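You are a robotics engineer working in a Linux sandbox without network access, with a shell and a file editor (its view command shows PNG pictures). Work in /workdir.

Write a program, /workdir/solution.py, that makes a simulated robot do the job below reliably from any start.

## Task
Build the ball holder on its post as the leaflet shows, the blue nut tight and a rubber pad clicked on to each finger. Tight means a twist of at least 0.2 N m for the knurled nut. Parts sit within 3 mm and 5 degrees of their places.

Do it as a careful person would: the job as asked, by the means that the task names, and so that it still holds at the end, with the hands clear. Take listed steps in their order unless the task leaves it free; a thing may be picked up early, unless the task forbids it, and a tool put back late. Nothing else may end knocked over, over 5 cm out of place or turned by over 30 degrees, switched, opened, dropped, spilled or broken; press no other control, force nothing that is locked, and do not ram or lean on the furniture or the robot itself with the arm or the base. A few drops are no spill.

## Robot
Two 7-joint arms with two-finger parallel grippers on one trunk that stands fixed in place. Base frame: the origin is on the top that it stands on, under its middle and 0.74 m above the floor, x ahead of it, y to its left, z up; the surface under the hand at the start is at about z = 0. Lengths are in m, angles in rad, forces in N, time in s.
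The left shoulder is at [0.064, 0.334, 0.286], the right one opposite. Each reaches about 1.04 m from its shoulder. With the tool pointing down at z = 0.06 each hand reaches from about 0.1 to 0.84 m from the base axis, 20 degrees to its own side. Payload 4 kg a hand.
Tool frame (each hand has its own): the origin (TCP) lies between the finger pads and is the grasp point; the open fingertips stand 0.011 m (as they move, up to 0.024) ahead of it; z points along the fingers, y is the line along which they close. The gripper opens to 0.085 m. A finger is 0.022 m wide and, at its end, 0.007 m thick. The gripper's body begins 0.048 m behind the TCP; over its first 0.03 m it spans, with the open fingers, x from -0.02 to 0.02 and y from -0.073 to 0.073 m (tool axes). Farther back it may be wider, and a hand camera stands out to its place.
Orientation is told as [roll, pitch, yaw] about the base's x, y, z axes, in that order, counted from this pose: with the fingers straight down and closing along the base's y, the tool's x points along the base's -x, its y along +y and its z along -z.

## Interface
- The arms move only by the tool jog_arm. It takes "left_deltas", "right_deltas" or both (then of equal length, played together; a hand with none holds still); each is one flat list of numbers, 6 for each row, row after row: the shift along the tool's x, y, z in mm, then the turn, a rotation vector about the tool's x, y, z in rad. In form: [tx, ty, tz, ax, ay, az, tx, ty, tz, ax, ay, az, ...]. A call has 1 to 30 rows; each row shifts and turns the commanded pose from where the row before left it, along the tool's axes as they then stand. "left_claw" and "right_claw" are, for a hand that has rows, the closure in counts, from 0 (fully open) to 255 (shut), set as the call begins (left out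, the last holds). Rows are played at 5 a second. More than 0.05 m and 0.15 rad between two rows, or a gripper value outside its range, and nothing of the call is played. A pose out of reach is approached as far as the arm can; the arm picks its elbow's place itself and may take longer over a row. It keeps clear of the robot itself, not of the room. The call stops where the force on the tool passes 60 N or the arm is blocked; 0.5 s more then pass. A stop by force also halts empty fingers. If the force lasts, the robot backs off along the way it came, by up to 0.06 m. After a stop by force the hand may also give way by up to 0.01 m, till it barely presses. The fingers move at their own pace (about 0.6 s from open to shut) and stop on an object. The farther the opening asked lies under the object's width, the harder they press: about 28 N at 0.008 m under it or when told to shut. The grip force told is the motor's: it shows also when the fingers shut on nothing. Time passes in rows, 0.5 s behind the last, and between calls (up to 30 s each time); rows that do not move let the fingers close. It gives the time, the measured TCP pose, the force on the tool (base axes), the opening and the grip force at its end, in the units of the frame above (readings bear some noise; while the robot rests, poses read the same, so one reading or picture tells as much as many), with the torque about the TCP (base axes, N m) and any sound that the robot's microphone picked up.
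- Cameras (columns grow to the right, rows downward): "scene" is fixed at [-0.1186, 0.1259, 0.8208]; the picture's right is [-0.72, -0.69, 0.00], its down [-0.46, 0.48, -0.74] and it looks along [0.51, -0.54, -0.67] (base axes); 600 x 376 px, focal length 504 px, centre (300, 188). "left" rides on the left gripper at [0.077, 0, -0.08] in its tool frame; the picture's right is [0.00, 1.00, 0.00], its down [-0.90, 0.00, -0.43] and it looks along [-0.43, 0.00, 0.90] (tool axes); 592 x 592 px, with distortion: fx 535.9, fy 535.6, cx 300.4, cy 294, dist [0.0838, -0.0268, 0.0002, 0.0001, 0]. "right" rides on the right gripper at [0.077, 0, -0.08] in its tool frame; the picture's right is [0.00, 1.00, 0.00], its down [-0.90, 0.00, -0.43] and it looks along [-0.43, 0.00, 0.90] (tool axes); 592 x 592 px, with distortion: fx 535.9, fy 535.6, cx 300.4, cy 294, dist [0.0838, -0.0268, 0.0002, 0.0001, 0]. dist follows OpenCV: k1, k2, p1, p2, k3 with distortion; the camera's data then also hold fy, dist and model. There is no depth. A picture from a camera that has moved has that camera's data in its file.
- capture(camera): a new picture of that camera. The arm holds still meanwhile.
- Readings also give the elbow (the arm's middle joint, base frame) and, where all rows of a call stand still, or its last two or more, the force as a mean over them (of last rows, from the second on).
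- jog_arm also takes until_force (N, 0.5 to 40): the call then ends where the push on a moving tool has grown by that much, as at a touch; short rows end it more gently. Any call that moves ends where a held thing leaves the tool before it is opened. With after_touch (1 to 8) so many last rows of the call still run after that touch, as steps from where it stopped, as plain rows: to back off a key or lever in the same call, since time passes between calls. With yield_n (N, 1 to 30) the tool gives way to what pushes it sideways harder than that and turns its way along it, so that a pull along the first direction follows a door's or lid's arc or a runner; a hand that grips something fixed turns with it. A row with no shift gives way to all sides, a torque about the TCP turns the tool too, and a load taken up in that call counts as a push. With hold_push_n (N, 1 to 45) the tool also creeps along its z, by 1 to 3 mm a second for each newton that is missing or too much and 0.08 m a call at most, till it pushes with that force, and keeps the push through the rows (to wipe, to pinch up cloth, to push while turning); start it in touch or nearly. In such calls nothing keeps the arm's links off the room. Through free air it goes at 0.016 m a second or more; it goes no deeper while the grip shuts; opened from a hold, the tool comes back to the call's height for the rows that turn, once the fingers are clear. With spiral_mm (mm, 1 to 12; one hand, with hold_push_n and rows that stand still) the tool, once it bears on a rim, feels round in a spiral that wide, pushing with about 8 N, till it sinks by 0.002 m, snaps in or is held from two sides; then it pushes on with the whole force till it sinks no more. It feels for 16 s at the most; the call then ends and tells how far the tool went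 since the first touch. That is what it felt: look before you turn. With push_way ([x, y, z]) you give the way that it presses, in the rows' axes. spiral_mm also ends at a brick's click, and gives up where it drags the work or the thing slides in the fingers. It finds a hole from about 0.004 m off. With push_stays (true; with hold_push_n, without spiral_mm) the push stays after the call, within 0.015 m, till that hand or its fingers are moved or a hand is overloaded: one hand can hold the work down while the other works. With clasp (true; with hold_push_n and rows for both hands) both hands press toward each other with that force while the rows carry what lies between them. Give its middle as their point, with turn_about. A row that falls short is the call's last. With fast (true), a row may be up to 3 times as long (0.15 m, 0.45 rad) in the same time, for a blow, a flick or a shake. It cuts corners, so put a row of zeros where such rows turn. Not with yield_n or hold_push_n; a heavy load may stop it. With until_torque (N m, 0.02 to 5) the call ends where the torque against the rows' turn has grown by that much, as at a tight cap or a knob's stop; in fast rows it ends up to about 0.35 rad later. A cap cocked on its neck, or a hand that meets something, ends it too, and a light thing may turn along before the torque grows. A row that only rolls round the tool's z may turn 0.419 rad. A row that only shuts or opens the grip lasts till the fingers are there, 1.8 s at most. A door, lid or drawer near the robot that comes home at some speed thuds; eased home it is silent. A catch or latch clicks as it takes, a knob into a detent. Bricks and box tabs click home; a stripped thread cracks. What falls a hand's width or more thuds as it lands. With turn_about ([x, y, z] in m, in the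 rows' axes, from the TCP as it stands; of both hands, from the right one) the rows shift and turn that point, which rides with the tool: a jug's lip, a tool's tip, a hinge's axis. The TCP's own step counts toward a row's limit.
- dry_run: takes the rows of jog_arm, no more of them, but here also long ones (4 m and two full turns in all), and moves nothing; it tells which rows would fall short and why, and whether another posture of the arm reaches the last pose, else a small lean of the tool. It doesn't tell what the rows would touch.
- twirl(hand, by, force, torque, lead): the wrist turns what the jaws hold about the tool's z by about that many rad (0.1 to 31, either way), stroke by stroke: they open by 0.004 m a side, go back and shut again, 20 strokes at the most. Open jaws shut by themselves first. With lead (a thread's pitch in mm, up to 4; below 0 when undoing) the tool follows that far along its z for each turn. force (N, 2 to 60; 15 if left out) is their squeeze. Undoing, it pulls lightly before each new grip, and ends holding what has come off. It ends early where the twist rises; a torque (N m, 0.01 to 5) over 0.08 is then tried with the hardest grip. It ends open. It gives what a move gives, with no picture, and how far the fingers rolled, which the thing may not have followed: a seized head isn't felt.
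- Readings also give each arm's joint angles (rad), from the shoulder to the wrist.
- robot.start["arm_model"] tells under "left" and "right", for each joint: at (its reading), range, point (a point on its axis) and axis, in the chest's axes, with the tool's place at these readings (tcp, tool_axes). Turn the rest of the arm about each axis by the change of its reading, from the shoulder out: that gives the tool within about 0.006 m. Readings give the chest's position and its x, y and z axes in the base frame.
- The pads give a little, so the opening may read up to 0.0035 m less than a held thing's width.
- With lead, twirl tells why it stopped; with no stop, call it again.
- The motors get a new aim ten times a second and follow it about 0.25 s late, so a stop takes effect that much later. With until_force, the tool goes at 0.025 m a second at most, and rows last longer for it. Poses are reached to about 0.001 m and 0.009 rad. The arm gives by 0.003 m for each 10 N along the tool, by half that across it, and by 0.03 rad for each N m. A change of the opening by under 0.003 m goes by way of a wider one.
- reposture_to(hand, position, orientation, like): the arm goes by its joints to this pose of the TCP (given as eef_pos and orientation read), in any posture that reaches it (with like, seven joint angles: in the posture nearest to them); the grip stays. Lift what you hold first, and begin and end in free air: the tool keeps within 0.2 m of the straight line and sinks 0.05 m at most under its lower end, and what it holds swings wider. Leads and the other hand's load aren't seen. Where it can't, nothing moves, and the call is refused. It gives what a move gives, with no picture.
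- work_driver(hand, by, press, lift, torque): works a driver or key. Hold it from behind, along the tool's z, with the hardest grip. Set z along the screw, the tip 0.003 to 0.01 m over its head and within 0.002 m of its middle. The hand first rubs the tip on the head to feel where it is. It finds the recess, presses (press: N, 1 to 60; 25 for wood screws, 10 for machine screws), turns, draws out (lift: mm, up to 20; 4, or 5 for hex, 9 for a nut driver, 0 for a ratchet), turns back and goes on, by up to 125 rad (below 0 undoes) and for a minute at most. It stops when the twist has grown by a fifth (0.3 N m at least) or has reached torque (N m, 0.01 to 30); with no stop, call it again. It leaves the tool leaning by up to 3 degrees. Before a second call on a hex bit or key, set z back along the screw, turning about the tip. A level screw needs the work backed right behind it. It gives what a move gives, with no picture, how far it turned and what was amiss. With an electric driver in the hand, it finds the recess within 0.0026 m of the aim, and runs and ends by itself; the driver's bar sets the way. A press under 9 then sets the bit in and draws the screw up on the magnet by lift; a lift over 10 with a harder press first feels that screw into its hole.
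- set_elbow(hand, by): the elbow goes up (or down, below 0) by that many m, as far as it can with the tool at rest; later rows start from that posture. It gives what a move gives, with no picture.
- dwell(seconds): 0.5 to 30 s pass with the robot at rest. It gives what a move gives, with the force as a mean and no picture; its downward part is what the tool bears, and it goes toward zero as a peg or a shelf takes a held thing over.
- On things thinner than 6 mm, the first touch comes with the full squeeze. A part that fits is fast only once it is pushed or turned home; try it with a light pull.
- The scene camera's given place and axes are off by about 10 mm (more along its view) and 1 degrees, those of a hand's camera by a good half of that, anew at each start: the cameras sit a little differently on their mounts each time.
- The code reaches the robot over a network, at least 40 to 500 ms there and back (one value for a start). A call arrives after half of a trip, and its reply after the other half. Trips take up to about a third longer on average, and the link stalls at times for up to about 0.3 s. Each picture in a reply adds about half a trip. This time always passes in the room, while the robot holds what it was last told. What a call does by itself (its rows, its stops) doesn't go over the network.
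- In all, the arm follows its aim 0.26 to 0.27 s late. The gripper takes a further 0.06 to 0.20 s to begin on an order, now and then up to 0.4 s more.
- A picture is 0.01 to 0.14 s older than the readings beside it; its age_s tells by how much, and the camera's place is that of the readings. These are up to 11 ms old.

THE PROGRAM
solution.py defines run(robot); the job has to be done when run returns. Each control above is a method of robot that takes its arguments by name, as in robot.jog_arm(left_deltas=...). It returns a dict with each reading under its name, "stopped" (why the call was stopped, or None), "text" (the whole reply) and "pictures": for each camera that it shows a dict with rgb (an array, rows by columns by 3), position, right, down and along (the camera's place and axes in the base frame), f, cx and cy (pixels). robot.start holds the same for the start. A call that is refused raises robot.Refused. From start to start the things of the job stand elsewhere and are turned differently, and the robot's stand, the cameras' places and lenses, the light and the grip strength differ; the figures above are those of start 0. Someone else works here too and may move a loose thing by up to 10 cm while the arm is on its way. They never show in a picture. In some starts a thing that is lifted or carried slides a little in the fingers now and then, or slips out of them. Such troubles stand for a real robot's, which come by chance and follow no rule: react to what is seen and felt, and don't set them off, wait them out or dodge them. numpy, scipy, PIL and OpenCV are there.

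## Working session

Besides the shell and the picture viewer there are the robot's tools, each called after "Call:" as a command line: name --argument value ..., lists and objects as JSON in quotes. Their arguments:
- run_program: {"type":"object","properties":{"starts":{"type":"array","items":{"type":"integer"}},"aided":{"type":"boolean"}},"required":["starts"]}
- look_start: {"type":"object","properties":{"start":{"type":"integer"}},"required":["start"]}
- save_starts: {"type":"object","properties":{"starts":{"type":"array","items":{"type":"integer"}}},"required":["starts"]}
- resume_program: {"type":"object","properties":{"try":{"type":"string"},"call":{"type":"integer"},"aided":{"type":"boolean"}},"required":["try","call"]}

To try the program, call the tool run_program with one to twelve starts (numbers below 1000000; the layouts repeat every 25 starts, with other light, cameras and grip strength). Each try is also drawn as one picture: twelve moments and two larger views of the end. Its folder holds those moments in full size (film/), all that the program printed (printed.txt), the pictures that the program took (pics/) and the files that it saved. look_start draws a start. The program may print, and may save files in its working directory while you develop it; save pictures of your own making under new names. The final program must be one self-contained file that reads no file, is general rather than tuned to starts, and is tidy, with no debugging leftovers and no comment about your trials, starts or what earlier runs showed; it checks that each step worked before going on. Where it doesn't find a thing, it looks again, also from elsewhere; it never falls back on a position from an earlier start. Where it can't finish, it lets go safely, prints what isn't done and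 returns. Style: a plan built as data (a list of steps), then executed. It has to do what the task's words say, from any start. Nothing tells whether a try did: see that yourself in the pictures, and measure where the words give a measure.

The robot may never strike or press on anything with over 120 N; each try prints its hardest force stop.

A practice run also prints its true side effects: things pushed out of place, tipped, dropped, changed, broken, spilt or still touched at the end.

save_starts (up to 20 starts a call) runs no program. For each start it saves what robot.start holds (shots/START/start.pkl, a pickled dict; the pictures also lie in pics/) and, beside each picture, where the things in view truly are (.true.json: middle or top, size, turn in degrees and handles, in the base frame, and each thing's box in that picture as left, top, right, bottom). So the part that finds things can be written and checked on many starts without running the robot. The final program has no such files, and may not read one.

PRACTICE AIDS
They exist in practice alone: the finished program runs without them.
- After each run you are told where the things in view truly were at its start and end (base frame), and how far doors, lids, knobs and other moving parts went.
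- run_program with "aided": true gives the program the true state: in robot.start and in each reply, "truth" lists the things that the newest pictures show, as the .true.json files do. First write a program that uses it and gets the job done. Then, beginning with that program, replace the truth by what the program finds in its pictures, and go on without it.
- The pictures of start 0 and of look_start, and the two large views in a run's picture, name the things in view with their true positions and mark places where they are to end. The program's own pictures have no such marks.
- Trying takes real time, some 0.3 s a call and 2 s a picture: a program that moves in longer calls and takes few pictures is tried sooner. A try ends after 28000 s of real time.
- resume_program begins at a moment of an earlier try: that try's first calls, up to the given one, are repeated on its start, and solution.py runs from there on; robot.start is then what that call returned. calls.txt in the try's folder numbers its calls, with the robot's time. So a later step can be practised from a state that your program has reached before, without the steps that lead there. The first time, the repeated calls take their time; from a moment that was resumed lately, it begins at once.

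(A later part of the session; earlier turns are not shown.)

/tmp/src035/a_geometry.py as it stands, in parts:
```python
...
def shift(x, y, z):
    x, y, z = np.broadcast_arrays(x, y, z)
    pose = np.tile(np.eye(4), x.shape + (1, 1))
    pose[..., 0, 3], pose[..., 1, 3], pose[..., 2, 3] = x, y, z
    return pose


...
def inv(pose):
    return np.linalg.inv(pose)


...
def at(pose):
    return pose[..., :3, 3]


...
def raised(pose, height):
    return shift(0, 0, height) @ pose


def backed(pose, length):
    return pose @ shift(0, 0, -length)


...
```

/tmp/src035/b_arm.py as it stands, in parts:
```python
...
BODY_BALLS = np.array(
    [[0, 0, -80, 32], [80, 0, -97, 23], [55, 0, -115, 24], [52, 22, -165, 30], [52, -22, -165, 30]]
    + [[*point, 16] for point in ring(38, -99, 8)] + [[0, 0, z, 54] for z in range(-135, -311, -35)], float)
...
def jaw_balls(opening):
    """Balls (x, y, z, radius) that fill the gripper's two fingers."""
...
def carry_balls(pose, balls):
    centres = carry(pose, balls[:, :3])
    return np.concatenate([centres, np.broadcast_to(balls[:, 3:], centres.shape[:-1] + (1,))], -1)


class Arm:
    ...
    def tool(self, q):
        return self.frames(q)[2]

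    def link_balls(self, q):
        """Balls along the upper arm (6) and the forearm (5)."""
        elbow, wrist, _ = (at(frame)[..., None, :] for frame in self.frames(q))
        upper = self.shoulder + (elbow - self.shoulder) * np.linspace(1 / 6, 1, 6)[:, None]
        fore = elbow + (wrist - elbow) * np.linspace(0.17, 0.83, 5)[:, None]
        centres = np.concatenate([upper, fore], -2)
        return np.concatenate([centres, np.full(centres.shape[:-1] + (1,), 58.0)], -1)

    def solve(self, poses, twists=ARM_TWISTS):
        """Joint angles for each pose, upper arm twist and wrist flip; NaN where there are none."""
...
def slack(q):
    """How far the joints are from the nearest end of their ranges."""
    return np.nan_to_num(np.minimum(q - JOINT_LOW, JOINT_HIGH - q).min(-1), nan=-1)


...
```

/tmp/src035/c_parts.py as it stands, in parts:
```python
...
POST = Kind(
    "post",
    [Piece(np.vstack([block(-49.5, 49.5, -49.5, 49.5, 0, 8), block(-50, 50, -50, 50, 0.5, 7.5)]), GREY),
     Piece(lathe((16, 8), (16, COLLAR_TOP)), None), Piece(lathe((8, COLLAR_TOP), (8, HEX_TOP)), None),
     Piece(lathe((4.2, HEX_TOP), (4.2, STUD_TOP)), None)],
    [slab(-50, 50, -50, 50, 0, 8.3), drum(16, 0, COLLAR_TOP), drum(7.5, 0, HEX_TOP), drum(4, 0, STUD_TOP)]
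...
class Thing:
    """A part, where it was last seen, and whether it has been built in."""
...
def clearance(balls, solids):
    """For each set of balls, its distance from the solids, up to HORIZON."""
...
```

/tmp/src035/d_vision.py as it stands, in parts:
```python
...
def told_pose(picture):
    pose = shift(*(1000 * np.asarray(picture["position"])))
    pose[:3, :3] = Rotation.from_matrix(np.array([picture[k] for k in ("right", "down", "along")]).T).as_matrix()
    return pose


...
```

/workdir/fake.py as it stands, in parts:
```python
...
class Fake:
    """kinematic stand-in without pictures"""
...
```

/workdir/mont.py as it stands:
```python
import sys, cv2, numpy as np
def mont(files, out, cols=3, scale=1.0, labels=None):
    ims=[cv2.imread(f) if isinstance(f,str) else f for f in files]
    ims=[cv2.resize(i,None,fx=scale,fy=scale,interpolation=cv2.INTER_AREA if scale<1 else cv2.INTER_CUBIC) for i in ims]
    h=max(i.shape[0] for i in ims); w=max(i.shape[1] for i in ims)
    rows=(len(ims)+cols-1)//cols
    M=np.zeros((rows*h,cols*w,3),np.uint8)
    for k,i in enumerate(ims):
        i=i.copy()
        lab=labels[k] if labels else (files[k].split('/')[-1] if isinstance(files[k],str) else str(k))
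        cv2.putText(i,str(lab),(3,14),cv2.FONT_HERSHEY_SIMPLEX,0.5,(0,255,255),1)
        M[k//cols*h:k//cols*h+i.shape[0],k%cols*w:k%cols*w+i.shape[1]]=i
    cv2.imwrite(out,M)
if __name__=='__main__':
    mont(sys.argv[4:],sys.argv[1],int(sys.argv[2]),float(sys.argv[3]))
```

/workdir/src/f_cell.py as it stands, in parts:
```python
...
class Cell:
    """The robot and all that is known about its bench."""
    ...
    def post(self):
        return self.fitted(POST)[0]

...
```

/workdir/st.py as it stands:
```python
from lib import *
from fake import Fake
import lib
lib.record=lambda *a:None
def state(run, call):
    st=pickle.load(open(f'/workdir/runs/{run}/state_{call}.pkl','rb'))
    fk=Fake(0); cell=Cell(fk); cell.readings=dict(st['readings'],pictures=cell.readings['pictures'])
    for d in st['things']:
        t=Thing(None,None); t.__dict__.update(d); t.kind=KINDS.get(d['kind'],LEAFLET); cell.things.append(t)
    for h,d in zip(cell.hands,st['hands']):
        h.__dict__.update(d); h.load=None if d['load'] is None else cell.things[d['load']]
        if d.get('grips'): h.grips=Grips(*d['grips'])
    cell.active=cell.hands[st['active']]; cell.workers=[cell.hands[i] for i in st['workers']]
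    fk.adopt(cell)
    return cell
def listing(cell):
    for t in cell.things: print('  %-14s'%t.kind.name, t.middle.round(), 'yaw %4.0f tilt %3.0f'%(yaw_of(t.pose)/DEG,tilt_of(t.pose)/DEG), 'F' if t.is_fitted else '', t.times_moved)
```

```bash
cd /workdir && rm -rf /tmp/src036; cp -r src /tmp/src036; cp solution.py /tmp/final036.py
```

```text
(no output)
```

Call:
run_program --starts '[218,221,203,222,205,207,211,213,224,200]'

```text
start 218: the program ran to its end; ended at 2046 s after 872 calls; force stops 0; side effects: none; picture: runs/036_start218/film.png
truly, at the start (base frame, m): holder hub middle [0.367, 0.23, 0.013], turned 106.0 degrees; holder finger middle [0.123, 0.029, 0.009], turned 38.0 degrees; holder finger middle [0.281, 0.137, 0.01], turned -96.0 degrees; holder finger middle [0.239, 0.022, 0.01], turned 7.0 degrees; holder finger middle [0.432, -0.111, 0.009], turned 105.0 degrees; holder finger middle [0.16, -0.107, 0.009], turned -57.0 degrees; holder finger middle [0.443, -0.34, 0.009], turned -161.0 degrees; clamp disc middle [0.045, -0.158, 0.004], turned 179.0 degrees; knurled nut middle [0.181, -0.206, 0.008], turned -43.0 degrees; rubber pad middle [0.291, 0.249, 0.009], turned 53.0 degrees; rubber pad middle [0.359, -0.069, 0.009], turned -34.0 degrees; rubber pad middle [0.358, -0.137, 0.009], turned -137.0 degrees; rubber pad middle [0.273, -0.062, 0.009], turned 115.0 degrees; rubber pad middle [0.188, -0.307, 0.009], turned -45.0 degrees; rubber pad middle [0.261, -0.295, 0.009], turned 48.0 degrees; finger stand middle [0.34, 0.085, 0.011], turned -90.0 degrees
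truly, at the end (base frame, m): holder hub middle [0.265, -0.13, 0.047], turned 90.0 degrees; holder finger middle [0.266, -0.078, 0.078], turned 88.0 degrees; holder finger middle [0.22, -0.104, 0.078], turned 150.0 degrees; holder finger middle [0.219, -0.156, 0.079], turned -150.0 degrees; holder finger middle [0.31, -0.105, 0.078], turned 29.0 degrees; holder finger middle [0.265, -0.182, 0.078], turned -89.0 degrees; holder finger middle [0.31, -0.156, 0.078], turned -29.0 degrees; clamp disc middle [0.265, -0.13, 0.072], turned -147.0 degrees; knurled nut middle [0.265, -0.13, 0.083], turned -63.0 degrees; rubber pad middle [0.195, -0.09, 0.114], turned -14.0 degrees; rubber pad middle [0.335, -0.091, 0.114], turned -48.0 degrees; rubber pad middle [0.334, -0.17, 0.114], turned -148.0 degrees; rubber pad middle [0.267, -0.05, 0.114], turned 35.0 degrees; rubber pad middle [0.195, -0.17, 0.115], turned -63.0 degrees; rubber pad middle [0.265, -0.21, 0.114], turned 63.0 degrees; test gauge middle [0.32, 0.42, 0.026], turned -90.0 degrees
The ball holder is built.

start 221: the program ran to its end; ended at 1439 s after 693 calls; force stops 0; side effects: none; picture: runs/036_start221/film.png
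truly, at the start (base frame, m): holder hub middle [0.397, 0.194, 0.013], turned -146.0 degrees; holder finger middle [0.412, 0.102, 0.009], turned 175.0 degrees; holder finger middle [0.149, 0.142, 0.01], turned 163.0 degrees; holder finger middle [0.3, 0.063, 0.01], turned -79.0 degrees; holder finger middle [0.114, -0.076, 0.009], turned -111.0 degrees; holder finger middle [0.373, -0.193, 0.01], turned 109.0 degrees; holder finger middle [0.206, -0.107, 0.009], turned 51.0 degrees; clamp disc middle [0.023, 0.145, 0.004], turned 111.0 degrees; knurled nut middle [0.214, -0.291, 0.008], turned -100.0 degrees; rubber pad middle [0.091, 0.011, 0.009], turned -156.0 degrees; rubber pad middle [0.148, 0.225, 0.009], turned -138.0 degrees; rubber pad middle [0.372, 0.006, 0.009], turned 35.0 degrees; rubber pad middle [0.14, -0.23, 0.009], turned -61.0 degrees; rubber pad middle [0.385, -0.238, 0.009], turned -43.0 degrees; rubber pad middle [0.375, -0.057, 0.009], turned 166.0 degrees; leaflet middle [0.554, -0.007, 0.133], turned -91.0 degrees
truly, at the end (base frame, m): holder hub middle [0.215, 0.02, 0.047], turned 150.0 degrees; holder finger middle [0.215, 0.072, 0.079], turned 90.0 degrees; holder finger middle [0.17, -0.006, 0.078], turned -151.0 degrees; holder finger middle [0.215, -0.032, 0.078], turned -90.0 degrees; holder finger middle [0.261, 0.045, 0.078], turned 29.0 degrees; holder finger middle [0.17, 0.046, 0.078], turned 150.0 degrees; holder finger middle [0.26, -0.006, 0.078], turned -30.0 degrees; clamp disc middle [0.216, 0.02, 0.072], turned 80.0 degrees; knurled nut middle [0.215, 0.02, 0.083], turned -65.0 degrees; rubber pad middle [0.284, -0.02, 0.114], turned -111.0 degrees; rubber pad middle [0.216, 0.1, 0.115], turned -171.0 degrees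; rubber pad middle [0.285, 0.059, 0.114], turned 21.0 degrees; rubber pad middle [0.145, 0.06, 0.114], turned -32.0 degrees; rubber pad middle [0.145, -0.019, 0.115], turned 42.0 degrees; rubber pad middle [0.215, -0.06, 0.114], turned 155.0 degrees; air coupling middle [0.27, 0.52, 0.024], turned -90.0 degrees
The ball holder is built.

start 203: the program ran to its end; ended at 1722 s after 733 calls; force stops 0; side effects: none; picture: runs/036_start203/film.png
truly, at the start (base frame, m): holder hub middle [0.123, -0.054, 0.013], turned 10.0 degrees; holder finger middle [0.297, 0.382, 0.009], turned -106.0 degrees; holder finger middle [0.384, 0.019, 0.011], turned -11.0 degrees; holder finger middle [0.478, 0.017, 0.01], turned 163.0 degrees; holder finger middle [0.174, -0.194, 0.01], turned 2.0 degrees; holder finger middle [0.229, 0.043, 0.009], turned -59.0 degrees; holder finger middle [0.331, -0.225, 0.01], turned 155.0 degrees; clamp disc middle [0.152, -0.341, 0.004], turned -44.0 degrees; knurled nut middle [0.182, 0.145, 0.008], turned 119.0 degrees; rubber pad middle [0.323, 0.13, 0.009], turned -88.0 degrees; rubber pad middle [0.232, 0.221, 0.009], turned 88.0 degrees; rubber pad middle [0.573, 0.219, 0.009], turned 10.0 degrees; rubber pad middle [0.222, -0.364, 0.009], turned -147.0 degrees; rubber pad middle [0.256, -0.076, 0.009], turned -150.0 degrees; rubber pad middle [0.516, -0.247, 0.009], turned 147.0 degrees; finger stand middle [0.399, -0.225, 0.011], turned -97.0 degrees
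truly, at the end (base frame, m): holder hub middle [0.315, 0.02, 0.047], turned 30.0 degrees; holder finger middle [0.315, -0.032, 0.078], turned -89.0 degrees; holder finger middle [0.27, -0.007, 0.078], turned -149.0 degrees; holder finger middle [0.36, -0.006, 0.079], turned -30.0 degrees; holder finger middle [0.36, 0.046, 0.078], turned 30.0 degrees; holder finger middle [0.269, 0.045, 0.078], turned 151.0 degrees; holder finger middle [0.316, 0.072, 0.078], turned 89.0 degrees; clamp disc middle [0.315, 0.02, 0.072], turned -14.0 degrees; knurled nut middle [0.315, 0.02, 0.083], turned 78.0 degrees; rubber pad middle [0.384, 0.06, 0.114], turned -89.0 degrees; rubber pad middle [0.316, 0.1, 0.114], turned 90.0 degrees; rubber pad middle [0.245, 0.059, 0.114], turned 55.0 degrees; rubber pad middle [0.246, -0.021, 0.114], turned -120.0 degrees; rubber pad middle [0.316, -0.06, 0.114], turned -170.0 degrees; rubber pad middle [0.384, -0.02, 0.115], turned -177.0 degrees; air coupling middle [0.37, 0.52, 0.024], turned -90.0 degrees
The ball holder is built.

start 222: the program ran to its end; ended at 1760 s after 740 calls; force stops 0; side effects: none; picture: runs/036_start222/film.png
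truly, at the start (base frame, m): holder finger middle [0.399, 0.039, 0.011], turned 54.0 degrees; holder finger middle [0.373, 0.227, 0.009], turned 117.0 degrees; holder finger middle [0.22, 0.221, 0.01], turned -173.0 degrees; holder finger middle [0.365, -0.336, 0.01], turned -46.0 degrees; holder finger middle [0.501, 0.018, 0.009], turned -89.0 degrees; holder finger middle [0.488, -0.106, 0.009], turned -67.0 degrees; clamp disc middle [0.28, -0.161, 0.004], turned 172.0 degrees; knurled nut middle [0.154, 0.05, 0.008], turned -122.0 degrees; rubber pad middle [0.202, -0.005, 0.009], turned -99.0 degrees; rubber pad middle [0.225, 0.112, 0.009], turned 26.0 degrees; rubber pad middle [0.121, 0.107, 0.009], turned -173.0 degrees; rubber pad middle [0.068, -0.177, 0.009], turned 155.0 degrees; rubber pad middle [0.488, -0.307, 0.009], turned -1.0 degrees; rubber pad middle [0.286, -0.349, 0.009], turned -172.0 degrees; finger stand middle [0.432, 0.254, 0.011], turned -111.0 degrees; leaflet middle [0.655, -0.032, 0.133], turned -90.0 degrees
truly, at the end (base frame, m): holder hub middle [0.315, 0.02, 0.047], turned 30.0 degrees; holder finger middle [0.36, 0.046, 0.078], turned 30.0 degrees; holder finger middle [0.36, -0.006, 0.078], turned -30.0 degrees; holder finger middle [0.315, 0.072, 0.078], turned 90.0 degrees; holder finger middle [0.27, 0.046, 0.078], turned 150.0 degrees; holder finger middle [0.315, -0.032, 0.078], turned -89.0 degrees; holder finger middle [0.27, -0.007, 0.079], turned -149.0 degrees; clamp disc middle [0.315, 0.02, 0.072], turned -161.0 degrees; knurled nut middle [0.315, 0.02, 0.083], turned -91.0 degrees; rubber pad middle [0.316, -0.06, 0.114], turned -123.0 degrees; rubber pad middle [0.245, 0.06, 0.114], turned 11.0 degrees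; rubber pad middle [0.315, 0.1, 0.114], turned 150.0 degrees; rubber pad middle [0.246, -0.021, 0.115], turned -147.0 degrees; rubber pad middle [0.384, -0.02, 0.114], turned 31.0 degrees; rubber pad middle [0.384, 0.06, 0.114], turned -119.0 degrees; air coupling middle [0.37, 0.52, 0.024], turned -90.0 degrees
The ball holder is built.

start 205: the program ran to its end; ended at 529 s after 220 calls; force stops 0; side effects: none; picture: runs/036_start205/film.png
truly, at the start (base frame, m): holder hub middle [0.082, 0.098, 0.013], turned -97.0 degrees; holder finger middle [0.451, 0.045, 0.009], turned 64.0 degrees; holder finger middle [0.254, 0.041, 0.012], turned 168.0 degrees; holder finger middle [0.185, 0.133, 0.01], turned 113.0 degrees; holder finger middle [0.341, -0.345, 0.009], turned 139.0 degrees; holder finger middle [0.22, -0.031, 0.009], turned 165.0 degrees; holder finger middle [0.516, -0.336, 0.009], turned -157.0 degrees; clamp disc middle [0.113, -0.032, 0.004], turned -64.0 degrees; knurled nut middle [0.421, 0.073, 0.008], turned 73.0 degrees; rubber pad middle [0.252, 0.226, 0.009], turned 23.0 degrees; rubber pad middle [0.277, 0.13, 0.009], turned -156.0 degrees; rubber pad middle [0.466, -0.082, 0.009], turned 68.0 degrees; rubber pad middle [0.379, -0.076, 0.009], turned -78.0 degrees; rubber pad middle [0.213, -0.111, 0.009], turned 29.0 degrees; finger stand middle [0.39, -0.195, 0.011], turned -90.0 degrees; finger stand middle [0.39, 0.235, 0.011], turned -90.0 degrees
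truly, at the end (base frame, m): holder hub middle [0.082, 0.098, 0.013], turned -97.0 degrees; holder finger middle [0.288, -0.158, 0.009], turned -101.0 degrees; holder finger middle [0.185, 0.133, 0.01], turned 113.0 degrees; holder finger middle [0.341, -0.345, 0.009], turned 139.0 degrees; holder finger middle [0.229, -0.223, 0.009], turned 169.0 degrees; holder finger middle [0.516, -0.336, 0.009], turned -157.0 degrees; clamp disc middle [0.113, -0.032, 0.004], turned -64.0 degrees; rubber pad middle [0.252, 0.226, 0.009], turned 23.0 degrees; rubber pad middle [0.198, 0.308, 0.009], turned -68.0 degrees; rubber pad middle [0.256, 0.169, 0.009], turned -56.0 degrees; rubber pad middle [0.213, -0.111, 0.009], turned 29.0 degrees; finger stand middle [0.39, 0.235, 0.011], turned -90.0 degrees; finger stand middle [0.39, -0.195, 0.011], turned -90.0 degrees; leaflet middle [0.655, 0.011, 0.133], turned -89.0 degrees; air coupling middle [0.37, 0.52, 0.024], turned -90.0 degrees; sight tube middle [0.288, 0.529, 0.038], turned -180.0 degrees
Stopped, as the hand met something: stopped in row 1 (right hand): the force on the tool changed by as much as was asked; the commanded pose now lies on the row's line, as far along as the tool got. Not done: clear the space round the post; put the hub on the post; put the six fingers in the hub; put the disc on the fingers' heels; screw the nut tight; see that the fingers are clamped in their places; click a pad on to each finger; take the hands away.

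start 207: the program ran to its end; ended at 1638 s after 689 calls; force stops 0; side effects: none; picture: runs/036_start207/film.png
truly, at the start (base frame, m): holder hub middle [0.427, -0.026, 0.013], turned 42.0 degrees; holder finger middle [0.248, 0.119, 0.009], turned 60.0 degrees; holder finger middle [0.131, 0.088, 0.01], turned -106.0 degrees; holder finger middle [0.041, 0.207, 0.01], turned 17.0 degrees; holder finger middle [0.259, -0.489, 0.009], turned 66.0 degrees; holder finger middle [0.412, -0.205, 0.009], turned -104.0 degrees; holder finger middle [0.172, -0.161, 0.009], turned -35.0 degrees; clamp disc middle [0.436, -0.362, 0.004], turned 151.0 degrees; knurled nut middle [0.075, -0.171, 0.008], turned 172.0 degrees; rubber pad middle [0.283, -0.048, 0.009], turned 22.0 degrees; rubber pad middle [0.346, 0.215, 0.009], turned -160.0 degrees; rubber pad middle [0.057, -0.218, 0.009], turned 19.0 degrees; rubber pad middle [0.326, -0.209, 0.009], turned -177.0 degrees; finger stand middle [0.34, -0.345, 0.011], turned -90.0 degrees; leaflet middle [0.604, -0.133, 0.133], turned -89.0 degrees; finger stand middle [0.324, 0.084, 0.011], turned -91.0 degrees
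truly, at the end (base frame, m): holder hub middle [0.265, -0.13, 0.047], turned 30.0 degrees; holder finger middle [0.31, -0.104, 0.078], turned 30.0 degrees; holder finger middle [0.265, -0.183, 0.078], turned -90.0 degrees; holder finger middle [0.265, -0.078, 0.078], turned 90.0 degrees; holder finger middle [0.22, -0.104, 0.078], turned 149.0 degrees; holder finger middle [0.22, -0.156, 0.079], turned -150.0 degrees; holder finger middle [0.31, -0.157, 0.078], turned -31.0 degrees; clamp disc middle [0.265, -0.13, 0.072], turned -162.0 degrees; knurled nut middle [0.265, -0.13, 0.083], turned -139.0 degrees; rubber pad middle [0.334, -0.171, 0.114], turned 17.0 degrees; rubber pad middle [0.196, -0.089, 0.114], turned -163.0 degrees; rubber pad middle [0.265, -0.05, 0.114], turned -36.0 degrees; rubber pad middle [0.195, -0.17, 0.115], turned -158.0 degrees; rubber pad middle [0.334, -0.09, 0.114], turned -123.0 degrees; rubber pad middle [0.265, -0.21, 0.114], turned -175.0 degrees; air coupling middle [0.32, 0.37, 0.024], turned -90.0 degrees
The ball holder is built.

start 211: the program ran to its end; ended at 1803 s after 719 calls; force stops 0; side effects: none; picture: runs/036_start211/film.png
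truly, at the start (base frame, m): holder hub middle [0.17, -0.081, 0.013], turned 108.0 degrees; holder finger middle [0.2, 0.27, 0.01], turned 164.0 degrees; holder finger middle [0.204, 0.139, 0.01], turned -62.0 degrees; holder finger middle [0.494, -0.093, 0.01], turned 168.0 degrees; holder finger middle [0.464, 0.051, 0.009], turned -167.0 degrees; holder finger middle [0.296, -0.257, 0.009], turned -53.0 degrees; holder finger middle [0.489, -0.219, 0.009], turned 83.0 degrees; clamp disc middle [0.283, -0.129, 0.004], turned 130.0 degrees; knurled nut middle [0.51, -0.292, 0.008], turned 157.0 degrees; rubber pad middle [0.208, -0.003, 0.009], turned -58.0 degrees; rubber pad middle [0.471, 0.276, 0.009], turned -124.0 degrees; rubber pad middle [0.293, 0.191, 0.009], turned 162.0 degrees; rubber pad middle [0.136, -0.268, 0.009], turned -90.0 degrees; rubber pad middle [0.412, -0.072, 0.009], turned 146.0 degrees; rubber pad middle [0.142, -0.175, 0.009], turned -5.0 degrees; leaflet middle [0.653, 0.02, 0.133], turned -89.0 degrees
truly, at the end (base frame, m): holder hub middle [0.315, 0.02, 0.047], turned 150.0 degrees; holder finger middle [0.36, -0.006, 0.078], turned -31.0 degrees; holder finger middle [0.361, 0.046, 0.078], turned 29.0 degrees; holder finger middle [0.315, -0.032, 0.078], turned -91.0 degrees; holder finger middle [0.269, -0.006, 0.078], turned -150.0 degrees; holder finger middle [0.27, 0.047, 0.079], turned 150.0 degrees; holder finger middle [0.316, 0.072, 0.078], turned 89.0 degrees; clamp disc middle [0.315, 0.02, 0.072], turned 141.0 degrees; knurled nut middle [0.315, 0.02, 0.083], turned 125.0 degrees; rubber pad middle [0.314, -0.06, 0.114], turned -35.0 degrees; rubber pad middle [0.246, 0.061, 0.115], turned -164.0 degrees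; rubber pad middle [0.317, 0.1, 0.114], turned 156.0 degrees; rubber pad middle [0.245, -0.02, 0.114], turned -63.0 degrees; rubber pad middle [0.385, 0.059, 0.114], turned -166.0 degrees; rubber pad middle [0.384, -0.021, 0.114], turned 57.0 degrees; air coupling middle [0.37, 0.52, 0.024], turned -90.0 degrees
The ball holder is built.

start 213: the program ran to its end; ended at 1542 s after 655 calls; force stops 0; side effects: none; picture: runs/036_start213/film.png
truly, at the start (base frame, m): holder hub middle [0.182, -0.155, 0.013], turned -157.0 degrees; holder finger middle [0.123, 0.231, 0.009], turned 92.0 degrees; holder finger middle [0.446, -0.004, 0.01], turned -175.0 degrees; holder finger middle [0.438, 0.364, 0.01], turned 113.0 degrees; holder finger middle [0.465, -0.11, 0.009], turned 42.0 degrees; holder finger middle [0.508, -0.156, 0.009], turned -161.0 degrees; holder finger middle [0.135, 0.021, 0.009], turned 56.0 degrees; clamp disc middle [0.439, 0.103, 0.004], turned 115.0 degrees; knurled nut middle [0.217, 0.18, 0.008], turned 150.0 degrees; rubber pad middle [0.169, 0.151, 0.009], turned -3.0 degrees; rubber pad middle [0.274, 0.219, 0.009], turned -135.0 degrees; rubber pad middle [0.322, 0.391, 0.009], turned 134.0 degrees; rubber pad middle [0.287, 0.116, 0.009], turned -75.0 degrees; rubber pad middle [0.26, -0.189, 0.009], turned 160.0 degrees; rubber pad middle [0.293, -0.309, 0.009], turned -53.0 degrees; parts bin middle [0.64, 0.345, 0.063], turned -88.0 degrees
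truly, at the end (base frame, m): holder hub middle [0.315, 0.02, 0.047], turned -91.0 degrees; holder finger middle [0.36, -0.007, 0.078], turned -31.0 degrees; holder finger middle [0.27, -0.006, 0.078], turned -150.0 degrees; holder finger middle [0.316, 0.072, 0.079], turned 89.0 degrees; holder finger middle [0.27, 0.047, 0.078], turned 149.0 degrees; holder finger middle [0.314, -0.032, 0.078], turned -91.0 degrees; holder finger middle [0.361, 0.045, 0.078], turned 29.0 degrees; clamp disc middle [0.315, 0.02, 0.072], turned 89.0 degrees; knurled nut middle [0.315, 0.02, 0.083], turned 41.0 degrees; rubber pad middle [0.246, 0.061, 0.114], turned -6.0 degrees; rubber pad middle [0.317, 0.1, 0.115], turned -159.0 degrees; rubber pad middle [0.245, -0.02, 0.114], turned 8.0 degrees; rubber pad middle [0.385, 0.059, 0.114], turned -70.0 degrees; rubber pad middle [0.314, -0.06, 0.115], turned -176.0 degrees; rubber pad middle [0.384, -0.021, 0.114], turned -33.0 degrees; air coupling middle [0.37, 0.52, 0.024], turned -90.0 degrees
The ball holder is built.

start 224: the program ran to its end; ended at 1481 s after 678 calls; force stops 0; side effects: none; picture: runs/036_start224/film.png
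truly, at the start (base frame, m): holder hub middle [0.166, -0.6, 0.013], turned -136.0 degrees; holder finger middle [0.227, -0.136, 0.009], turned -97.0 degrees; holder finger middle [0.265, -0.25, 0.01], turned -149.0 degrees; holder finger middle [0.25, -0.732, 0.009], turned 24.0 degrees; holder finger middle [0.515, -0.804, 0.009], turned 94.0 degrees; holder finger middle [0.47, -0.451, 0.009], turned 159.0 degrees; clamp disc middle [0.295, -0.588, 0.004], turned 17.0 degrees; knurled nut middle [0.108, -0.738, 0.008], turned -90.0 degrees; rubber pad middle [0.228, -0.342, 0.009], turned 24.0 degrees; rubber pad middle [0.464, -0.239, 0.009], turned -178.0 degrees; rubber pad middle [0.208, -0.396, 0.009], turned -161.0 degrees; rubber pad middle [0.5, -0.574, 0.009], turned 111.0 degrees; rubber pad middle [0.422, -0.532, 0.009], turned 120.0 degrees; rubber pad middle [0.129, -0.393, 0.009], turned 106.0 degrees; finger stand middle [0.39, -0.695, 0.011], turned -90.0 degrees; leaflet middle [0.656, -0.495, 0.133], turned -89.0 degrees
truly, at the end (base frame, m): holder hub middle [0.315, -0.48, 0.047], turned -90.0 degrees; holder finger middle [0.36, -0.455, 0.079], turned 29.0 degrees; holder finger middle [0.316, -0.428, 0.078], turned 89.0 degrees; holder finger middle [0.316, -0.532, 0.078], turned -89.0 degrees; holder finger middle [0.27, -0.454, 0.078], turned 150.0 degrees; holder finger middle [0.27, -0.506, 0.078], turned -150.0 degrees; holder finger middle [0.36, -0.507, 0.078], turned -31.0 degrees; clamp disc middle [0.315, -0.48, 0.072], turned 17.0 degrees; knurled nut middle [0.315, -0.48, 0.083], turned -115.0 degrees; rubber pad middle [0.316, -0.4, 0.114], turned 69.0 degrees; rubber pad middle [0.384, -0.441, 0.115], turned 138.0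 degrees; rubber pad middle [0.246, -0.52, 0.114], turned 120.0 degrees; rubber pad middle [0.384, -0.521, 0.114], turned 139.0 degrees; rubber pad middle [0.316, -0.56, 0.114], turned 116.0 degrees; rubber pad middle [0.245, -0.44, 0.114], turned 74.0 degrees; relief valve middle [0.37, 0.12, 0.027], turned -90.0 degrees
The ball holder is built.

start 200: the program ran to its end; ended at 1556 s after 649 calls; force stops 0; side effects: none; picture: runs/036_start200/film.png
truly, at the start (base frame, m): holder hub middle [0.174, -0.354, 0.013], turned 81.0 degrees; holder finger middle [0.511, -0.325, 0.01], turned 99.0 degrees; holder finger middle [0.356, -0.177, 0.03], turned 29.0 degrees; holder finger middle [0.491, -0.493, 0.01], turned -99.0 degrees; holder finger middle [0.061, -0.636, 0.009], turned 33.0 degrees; holder finger middle [0.259, -0.62, 0.009], turned 75.0 degrees; holder finger middle [0.555, -0.765, 0.009], turned 156.0 degrees; clamp disc middle [0.124, -0.787, 0.004], turned 130.0 degrees; knurled nut middle [0.282, -0.821, 0.008], turned 20.0 degrees; rubber pad middle [0.248, -0.228, 0.009], turned 142.0 degrees; rubber pad middle [0.374, -0.553, 0.009], turned -4.0 degrees; rubber pad middle [0.19, -0.522, 0.009], turned 69.0 degrees; rubber pad middle [0.163, -0.689, 0.009], turned 16.0 degrees; rubber pad middle [0.5, -0.667, 0.009], turned -157.0 degrees; rubber pad middle [0.352, -0.834, 0.009], turned 12.0 degrees; air coupling middle [0.37, 0.02, 0.024], turned -90.0 degrees
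truly, at the end (base frame, m): holder hub middle [0.315, -0.48, 0.047], turned 29.0 degrees; holder finger middle [0.314, -0.532, 0.078], turned -91.0 degrees; holder finger middle [0.359, -0.507, 0.078], turned -32.0 degrees; holder finger middle [0.316, -0.428, 0.078], turned 88.0 degrees; holder finger middle [0.269, -0.505, 0.079], turned -151.0 degrees; holder finger middle [0.361, -0.455, 0.078], turned 28.0 degrees; holder finger middle [0.27, -0.453, 0.078], turned 149.0 degrees; clamp disc middle [0.315, -0.48, 0.072], turned -169.0 degrees; knurled nut middle [0.315, -0.48, 0.083], turned -29.0 degrees; rubber pad middle [0.246, -0.438, 0.114], turned 87.0 degrees; rubber pad middle [0.383, -0.522, 0.114], turned 48.0 degrees; rubber pad middle [0.317, -0.4, 0.114], turned 121.0 degrees; rubber pad middle [0.314, -0.56, 0.114], turned 68.0 degrees; rubber pad middle [0.385, -0.443, 0.114], turned -132.0 degrees; rubber pad middle [0.245, -0.518, 0.115], turned 29.0 degrees; relief valve middle [0.37, 0.12, 0.027], turned -90.0 degrees
The ball holder is built.
```

```bash
cd /workdir; ls runs/036_start205; head -5 runs/036_start218/calls.txt | cut -c1-250; sed -n 165,222p runs/036_start205/calls.txt | cut -c1-230
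```

```text
calls.txt
film
film.png
pics
printed.txt
solution.py
1 0.1 s capture
2 2.6 s reposture_to
3 3.8 s reposture_to
4 5.5 s reposture_to
5 6.3 s jog_arm
165 381.7 s jog_arm
166 382.1 s capture
167 412.6 s jog_arm
168 429.2 s reposture_to
169 432.7 s reposture_to
170 436.1 s reposture_to
171 437.3 s jog_arm
172 437.8 s capture
173 440.9 s jog_arm
174 444.1 s jog_arm
175 445.6 s jog_arm
176 447.0 s jog_arm
177 448.5 s jog_arm
178 448.9 s capture
179 452.5 s reposture_to
180 453.6 s jog_arm
181 454.0 s capture
182 456.9 s jog_arm
183 459.2 s jog_arm
184 460.5 s jog_arm
185 463.3 s jog_arm
186 466.0 s jog_arm
187 466.4 s capture
188 473.9 s reposture_to
189 475.0 s jog_arm
190 475.4 s capture
191 480.1 s jog_arm
192 483.2 s jog_arm
193 484.6 s jog_arm
194 486.2 s jog_arm
195 487.5 s jog_arm
196 489.1 s jog_arm
197 489.6 s capture
198 493.1 s reposture_to
199 497.4 s reposture_to
200 498.5 s jog_arm
201 498.9 s capture
202 501.7 s jog_arm
203 504.8 s jog_arm
204 506.7 s jog_arm
205 509.5 s jog_arm
206 511.0 s jog_arm
207 512.2 s jog_arm
208 513.5 s jog_arm
209 514.7 s jog_arm
210 516.1 s jog_arm
211 517.2 s jog_arm
212 518.6 s jog_arm
213 519.8 s jog_arm
214 521.2 s jog_arm
215 522.3 s jog_arm
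216 523.7 s jog_arm
217 524.9 s jog_arm
218 526.3 s jog_arm
219 527.5 s jog_arm
220 528.9 s jog_arm
```

View /workdir/runs/036_start205/film.png

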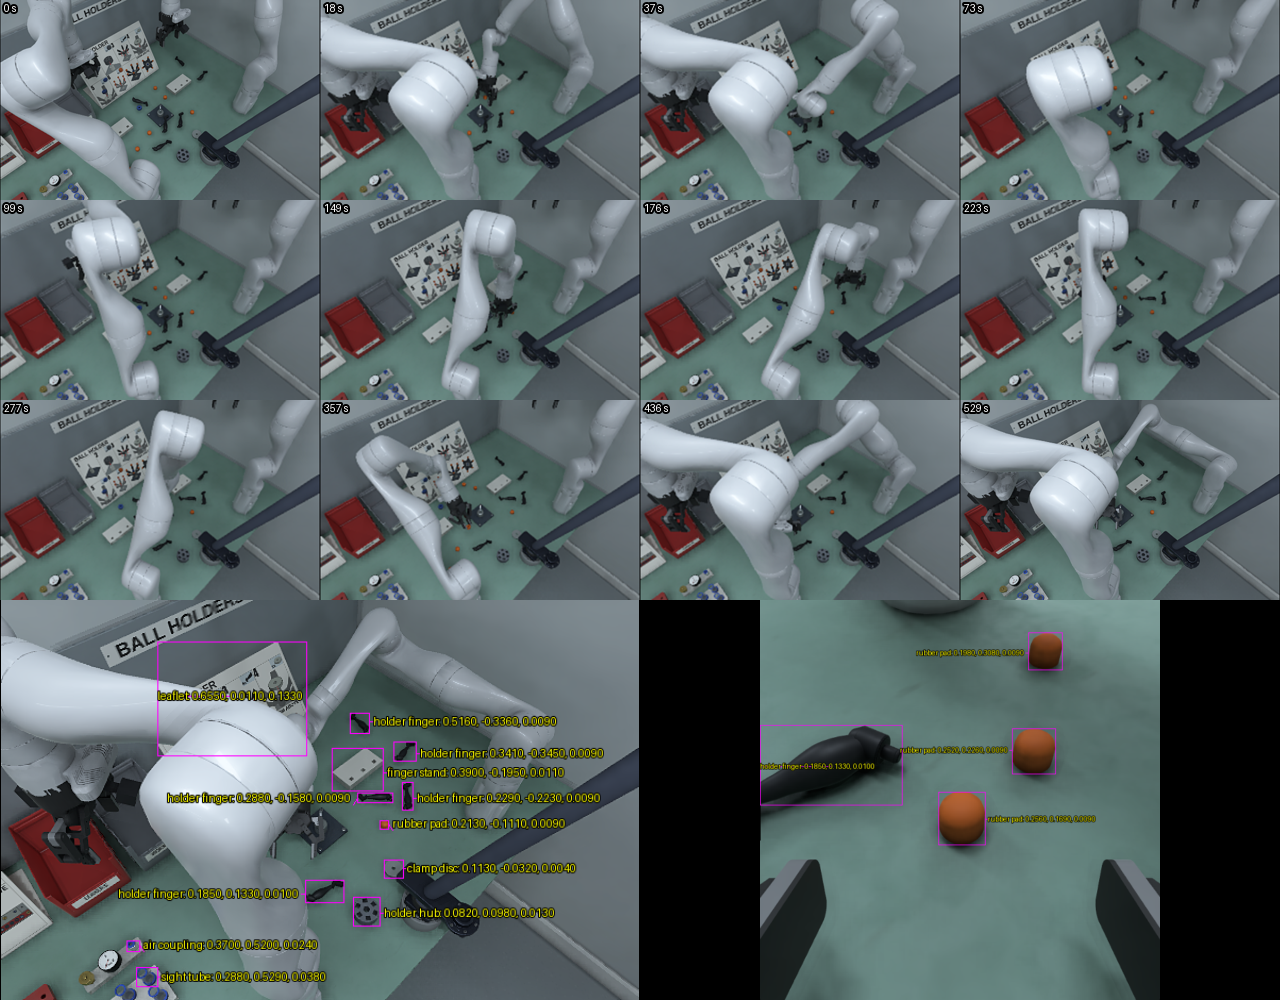

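```bash
cd /workdir && ls runs/036_start205/pics | tail -24 | tr '\n' ' '; cat > t64.py <<'EOF'
from lib import *
fs=sorted(glob.glob('runs/036_start205/pics/*.png'))[-12:]
ims=[]
for f in fs:
    j=json.load(open(f[:-4]+'.json')); print(os.path.basename(f),np.array(j['position'])*1000,np.array(j['along'])); ims.append(cv2.imread(f))
mont(ims,'view/a.png',4,0.6)
EOF
python t64.py
```

```text
177_left.json 177_left.png 181_left.json 181_left.png 189_left.json 189_left.png 193_left.json 193_left.png 200_left.json 200_left.png 208_right.json 208_right.png 214_right.json 214_right.png 217_right.json 217_right.png 224_right.json 224_right.png 227_right.json 227_right.png 235_right.json 235_right.png 239_right.json 239_right.png 177_left.png [494.2  -7.7 420. ] [ 0.  0. -1.]
181_left.png [439.3 118.8 110.3] [-0.89  0.03 -0.46]
189_left.png [412.5 121.   76.9] [-0.89  0.02 -0.46]
193_left.png [282.  144.5 175.5] [-0.33  0.33 -0.89]
200_left.png [328.7  95.5 181.4] [-0.34  0.35 -0.88]
208_right.png [199.  228.7 186.5] [ 0.3  -0.31 -0.9 ]
214_right.png [198.5 228.9 144.5] [ 0.31 -0.31 -0.9 ]
217_right.png [173.  169.5 147.1] [ 0.43  0.   -0.9 ]
224_right.png [172.4 168.3 185.8] [ 0.43  0.01 -0.9 ]
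227_right.png [ 79.7 175.2 110.1] [ 0.89 -0.02 -0.46]
235_right.png [106.9 173.   77.3] [ 0.89 -0.02 -0.46]
239_right.png [297.6 127.7 170.4] [-0.44  0.44 -0.78]
```

View /workdir/view/a.png

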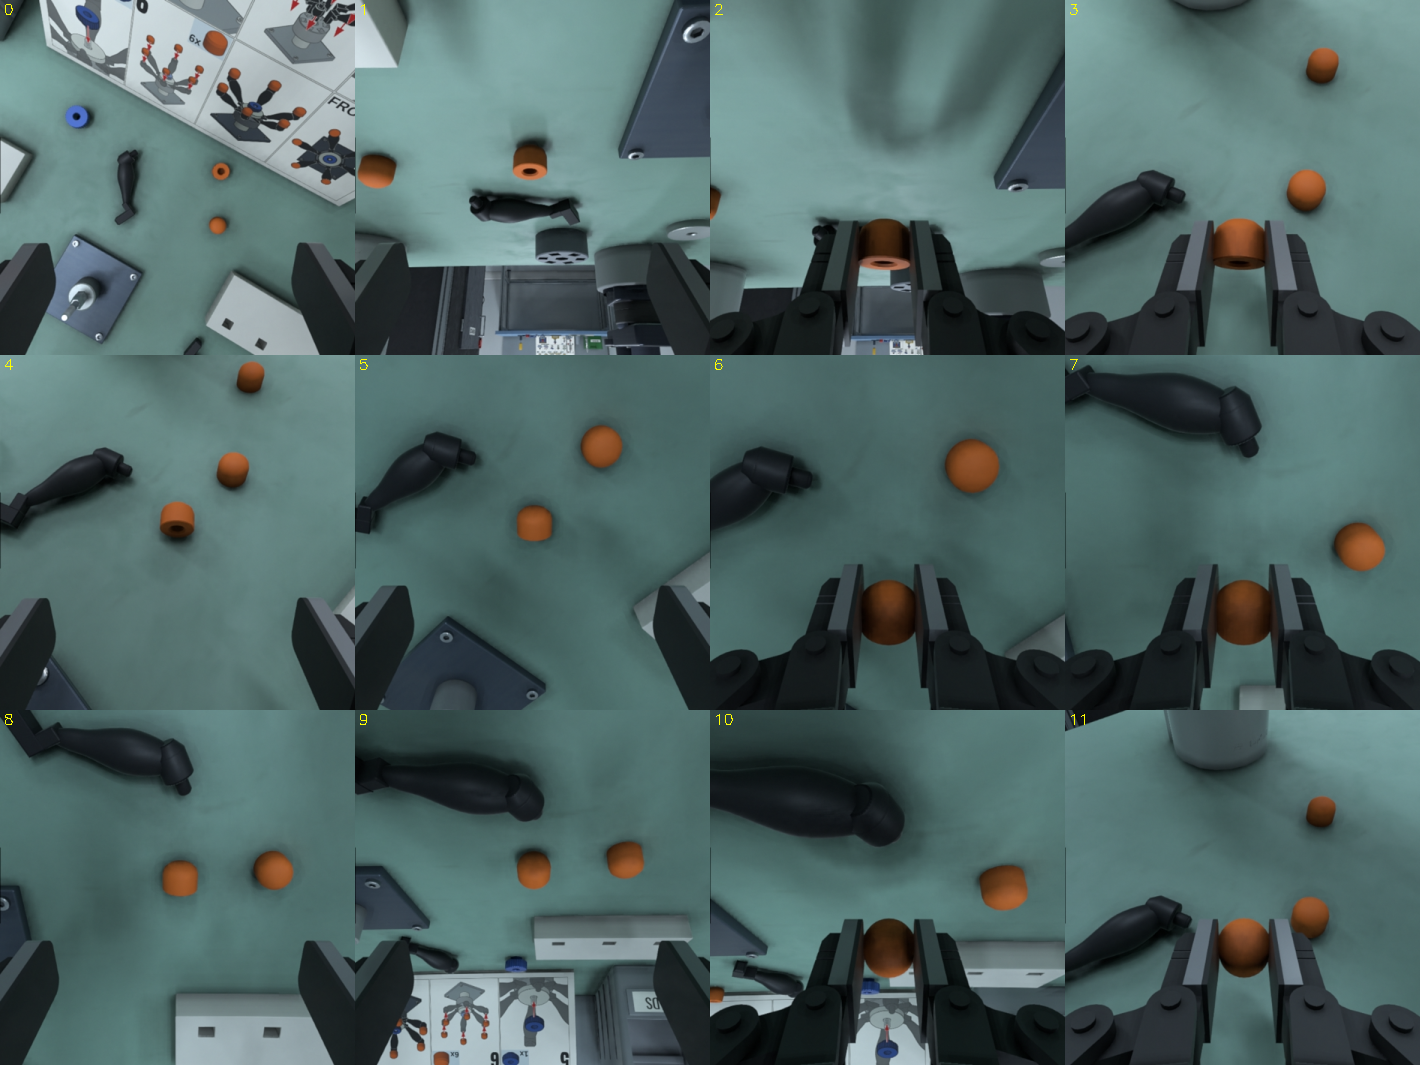

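```bash
cd /workdir && cat > t65.py <<'EOF'
from st import *
j=json.load(open('runs/036_start205/pics/239_right.json'))
cell=Cell(Fake(5)); h=cell.hands[0]
cam=told_pose(j); tool=cam@inv(h.mount); print(at(tool),tool[:3,2])
cell.things=[Thing(POST,shift(315,20,0),True)]
down=raised(tool,-40)
for b in range(0,101,10):
    t=backed(down,b); q=h.arm.solve(t); 
    print(b,at(t).round(),'body',clearance(carry_balls(t,BODY_BALLS),cell.post.solids).round(1),'links',np.round([clearance(h.arm.link_balls(p),cell.post.solids) for p in q[slack(q)>0.05]][:6],0))
EOF
python t65.py; sed -n 1,104p src/b_arm.py | grep -n -A12 "BODY_BALLS\b" | head -50
```

```text
[270.05 155.22  65.73] [-0.64  0.63 -0.44]
0 [270. 155.  26.] body 6.6 links [40. 40. 40. 40. 40. 40.]
10 [276. 149.  30.] body 6.4 links [40. 40. 40. 40. 40. 40.]
20 [283. 143.  34.] body 7.5 links [40. 40. 40. 40. 40. 40.]
30 [289. 136.  39.] body 8.6 links [40. 40. 40. 40. 40. 40.]
40 [296. 130.  43.] body 6.4 links [40. 40. 40. 40. 40. 40.]
50 [302. 124.  48.] body 7.2 links [40. 40. 40. 40. 40. 40.]
60 [308. 117.  52.] body 11.2 links [40. 40. 40. 40. 40. 40.]
70 [315. 111.  56.] body 17.6 links [40. 40. 40. 40. 40. 40.]
80 [321. 105.  61.] body 25.3 links [40. 40. 40. 40. 40. 40.]
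90 [327.  98.  65.] body 33.8 links [40. 40. 40. 40. 40. 40.]
100 [334.  92.  69.] body 38.6 links [40. 40. 40. 40. 40. 40.]
10:BODY_BALLS = np.array(
11-    [[0, 0, -80, 32], [80, 0, -97, 23], [55, 0, -115, 24], [52, 22, -165, 30], [52, -22, -165, 30]]
12-    + [[*point, 16] for point in ring(38, -99, 8)] + [[0, 0, z, 54] for z in range(-135, -311, -35)], float)
13-
14-
15-def tip_reach(opening):
16-    """How far the fingertips stand ahead of the TCP at an opening."""
17-    return np.sqrt(57.15 ** 2 - (opening / 2 - 5.1) ** 2) - 32.5
18-
19-
20-def jaw_balls(opening):
21-    """Balls (x, y, z, radius) that fill the gripper's two fingers."""
22-    y, tip = opening / 2, tip_reach(opening)
```

```bash
cd /workdir && cat >> t65.py <<'EOF'
for b in range(0,81,10):
    t=backed(down,b); print(b,[clearance(carry_balls(t,jaw_balls(o)),cell.post.solids).round(1) for o in (34,60,85)], (inv(t)@raised(cell.post.pose,88))[:3,3].round())
EOF
python t65.py | tail -9; sed -n 20,34p src/b_arm.py; grep -n "FULL_OPENING\|opening + 4" src/*.py
```

```text
0 [np.float64(27.7), np.float64(25.5), np.float64(23.1)] [   0.  -64. -142.]
10 [np.float64(28.7), np.float64(26.0), np.float64(22.5)] [   0.  -64. -132.]
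20 [np.float64(22.5), np.float64(22.5), np.float64(22.5)] [   0.  -64. -122.]
30 [np.float64(15.7), np.float64(15.7), np.float64(15.7)] [   0.  -64. -112.]
40 [np.float64(8.0), np.float64(8.0), np.float64(8.0)] [   0.  -64. -102.]
50 [np.float64(0.1), np.float64(0.1), np.float64(0.1)] [  0. -64. -92.]
60 [np.float64(-6.3), np.float64(-6.3), np.float64(-6.3)] [  0. -64. -82.]
70 [np.float64(-8.6), np.float64(-8.6), np.float64(-8.6)] [  0. -64. -72.]
80 [np.float64(-4.3), np.float64(-4.3), np.float64(-8.5)] [  0. -64. -62.]
def jaw_balls(opening):
    """Balls (x, y, z, radius) that fill the gripper's two fingers."""
    y, tip = opening / 2, tip_reach(opening)
    balls = [(x, y + out, tip - 1, 1) for x in (-10, 0, 10) for out in (1, 6)]
    balls += [(x, y + 3.7, tip - back, 3.7) for x in (-7.5, 7.5) for back in (5, 12, 19, 27)]
    balls += [(x, y + out, tip - back, r) for x in (-4, 4)
              for out, back, r in ((9, 10, 3.3), (9.5, 16, 4.5), (11, 25, 7), (13, 36, 10), (18, 49, 14))]
    balls += [(0, y / 2 + 34, -52, 17), (0, 53, -73, 16), (0, y / 2 + 4, -52, 19)]
    balls = np.array(balls, float)
    return np.vstack([balls, balls * [1, -1, 1, 1]])


def jaw_blocks(opening):
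    """Blocks that cover what the fingers hide from the hand's camera."""
    y, tip = opening / 2, tip_reach(opening)
src/b_arm.py:9:FULL_OPENING = 85.0
src/e_hand.py:81:            guards[f"{self.side}_claw"] = int(round(255 * (1 - min(opening / FULL_OPENING, 1))))
src/f_cell.py:52:    way.hand.jog(STILL, None if way.hand.load else FULL_OPENING)
src/g_handling.py:133:        hand.jog(STILL, FULL_OPENING)
src/g_handling.py:326:    hand.glide(backed(hand.tool, HOVER - RETREAT), FULL_OPENING, until_force=GUARD)
src/z_plan.py:31:        hand.jog(STILL, hand.opening + 4)
```

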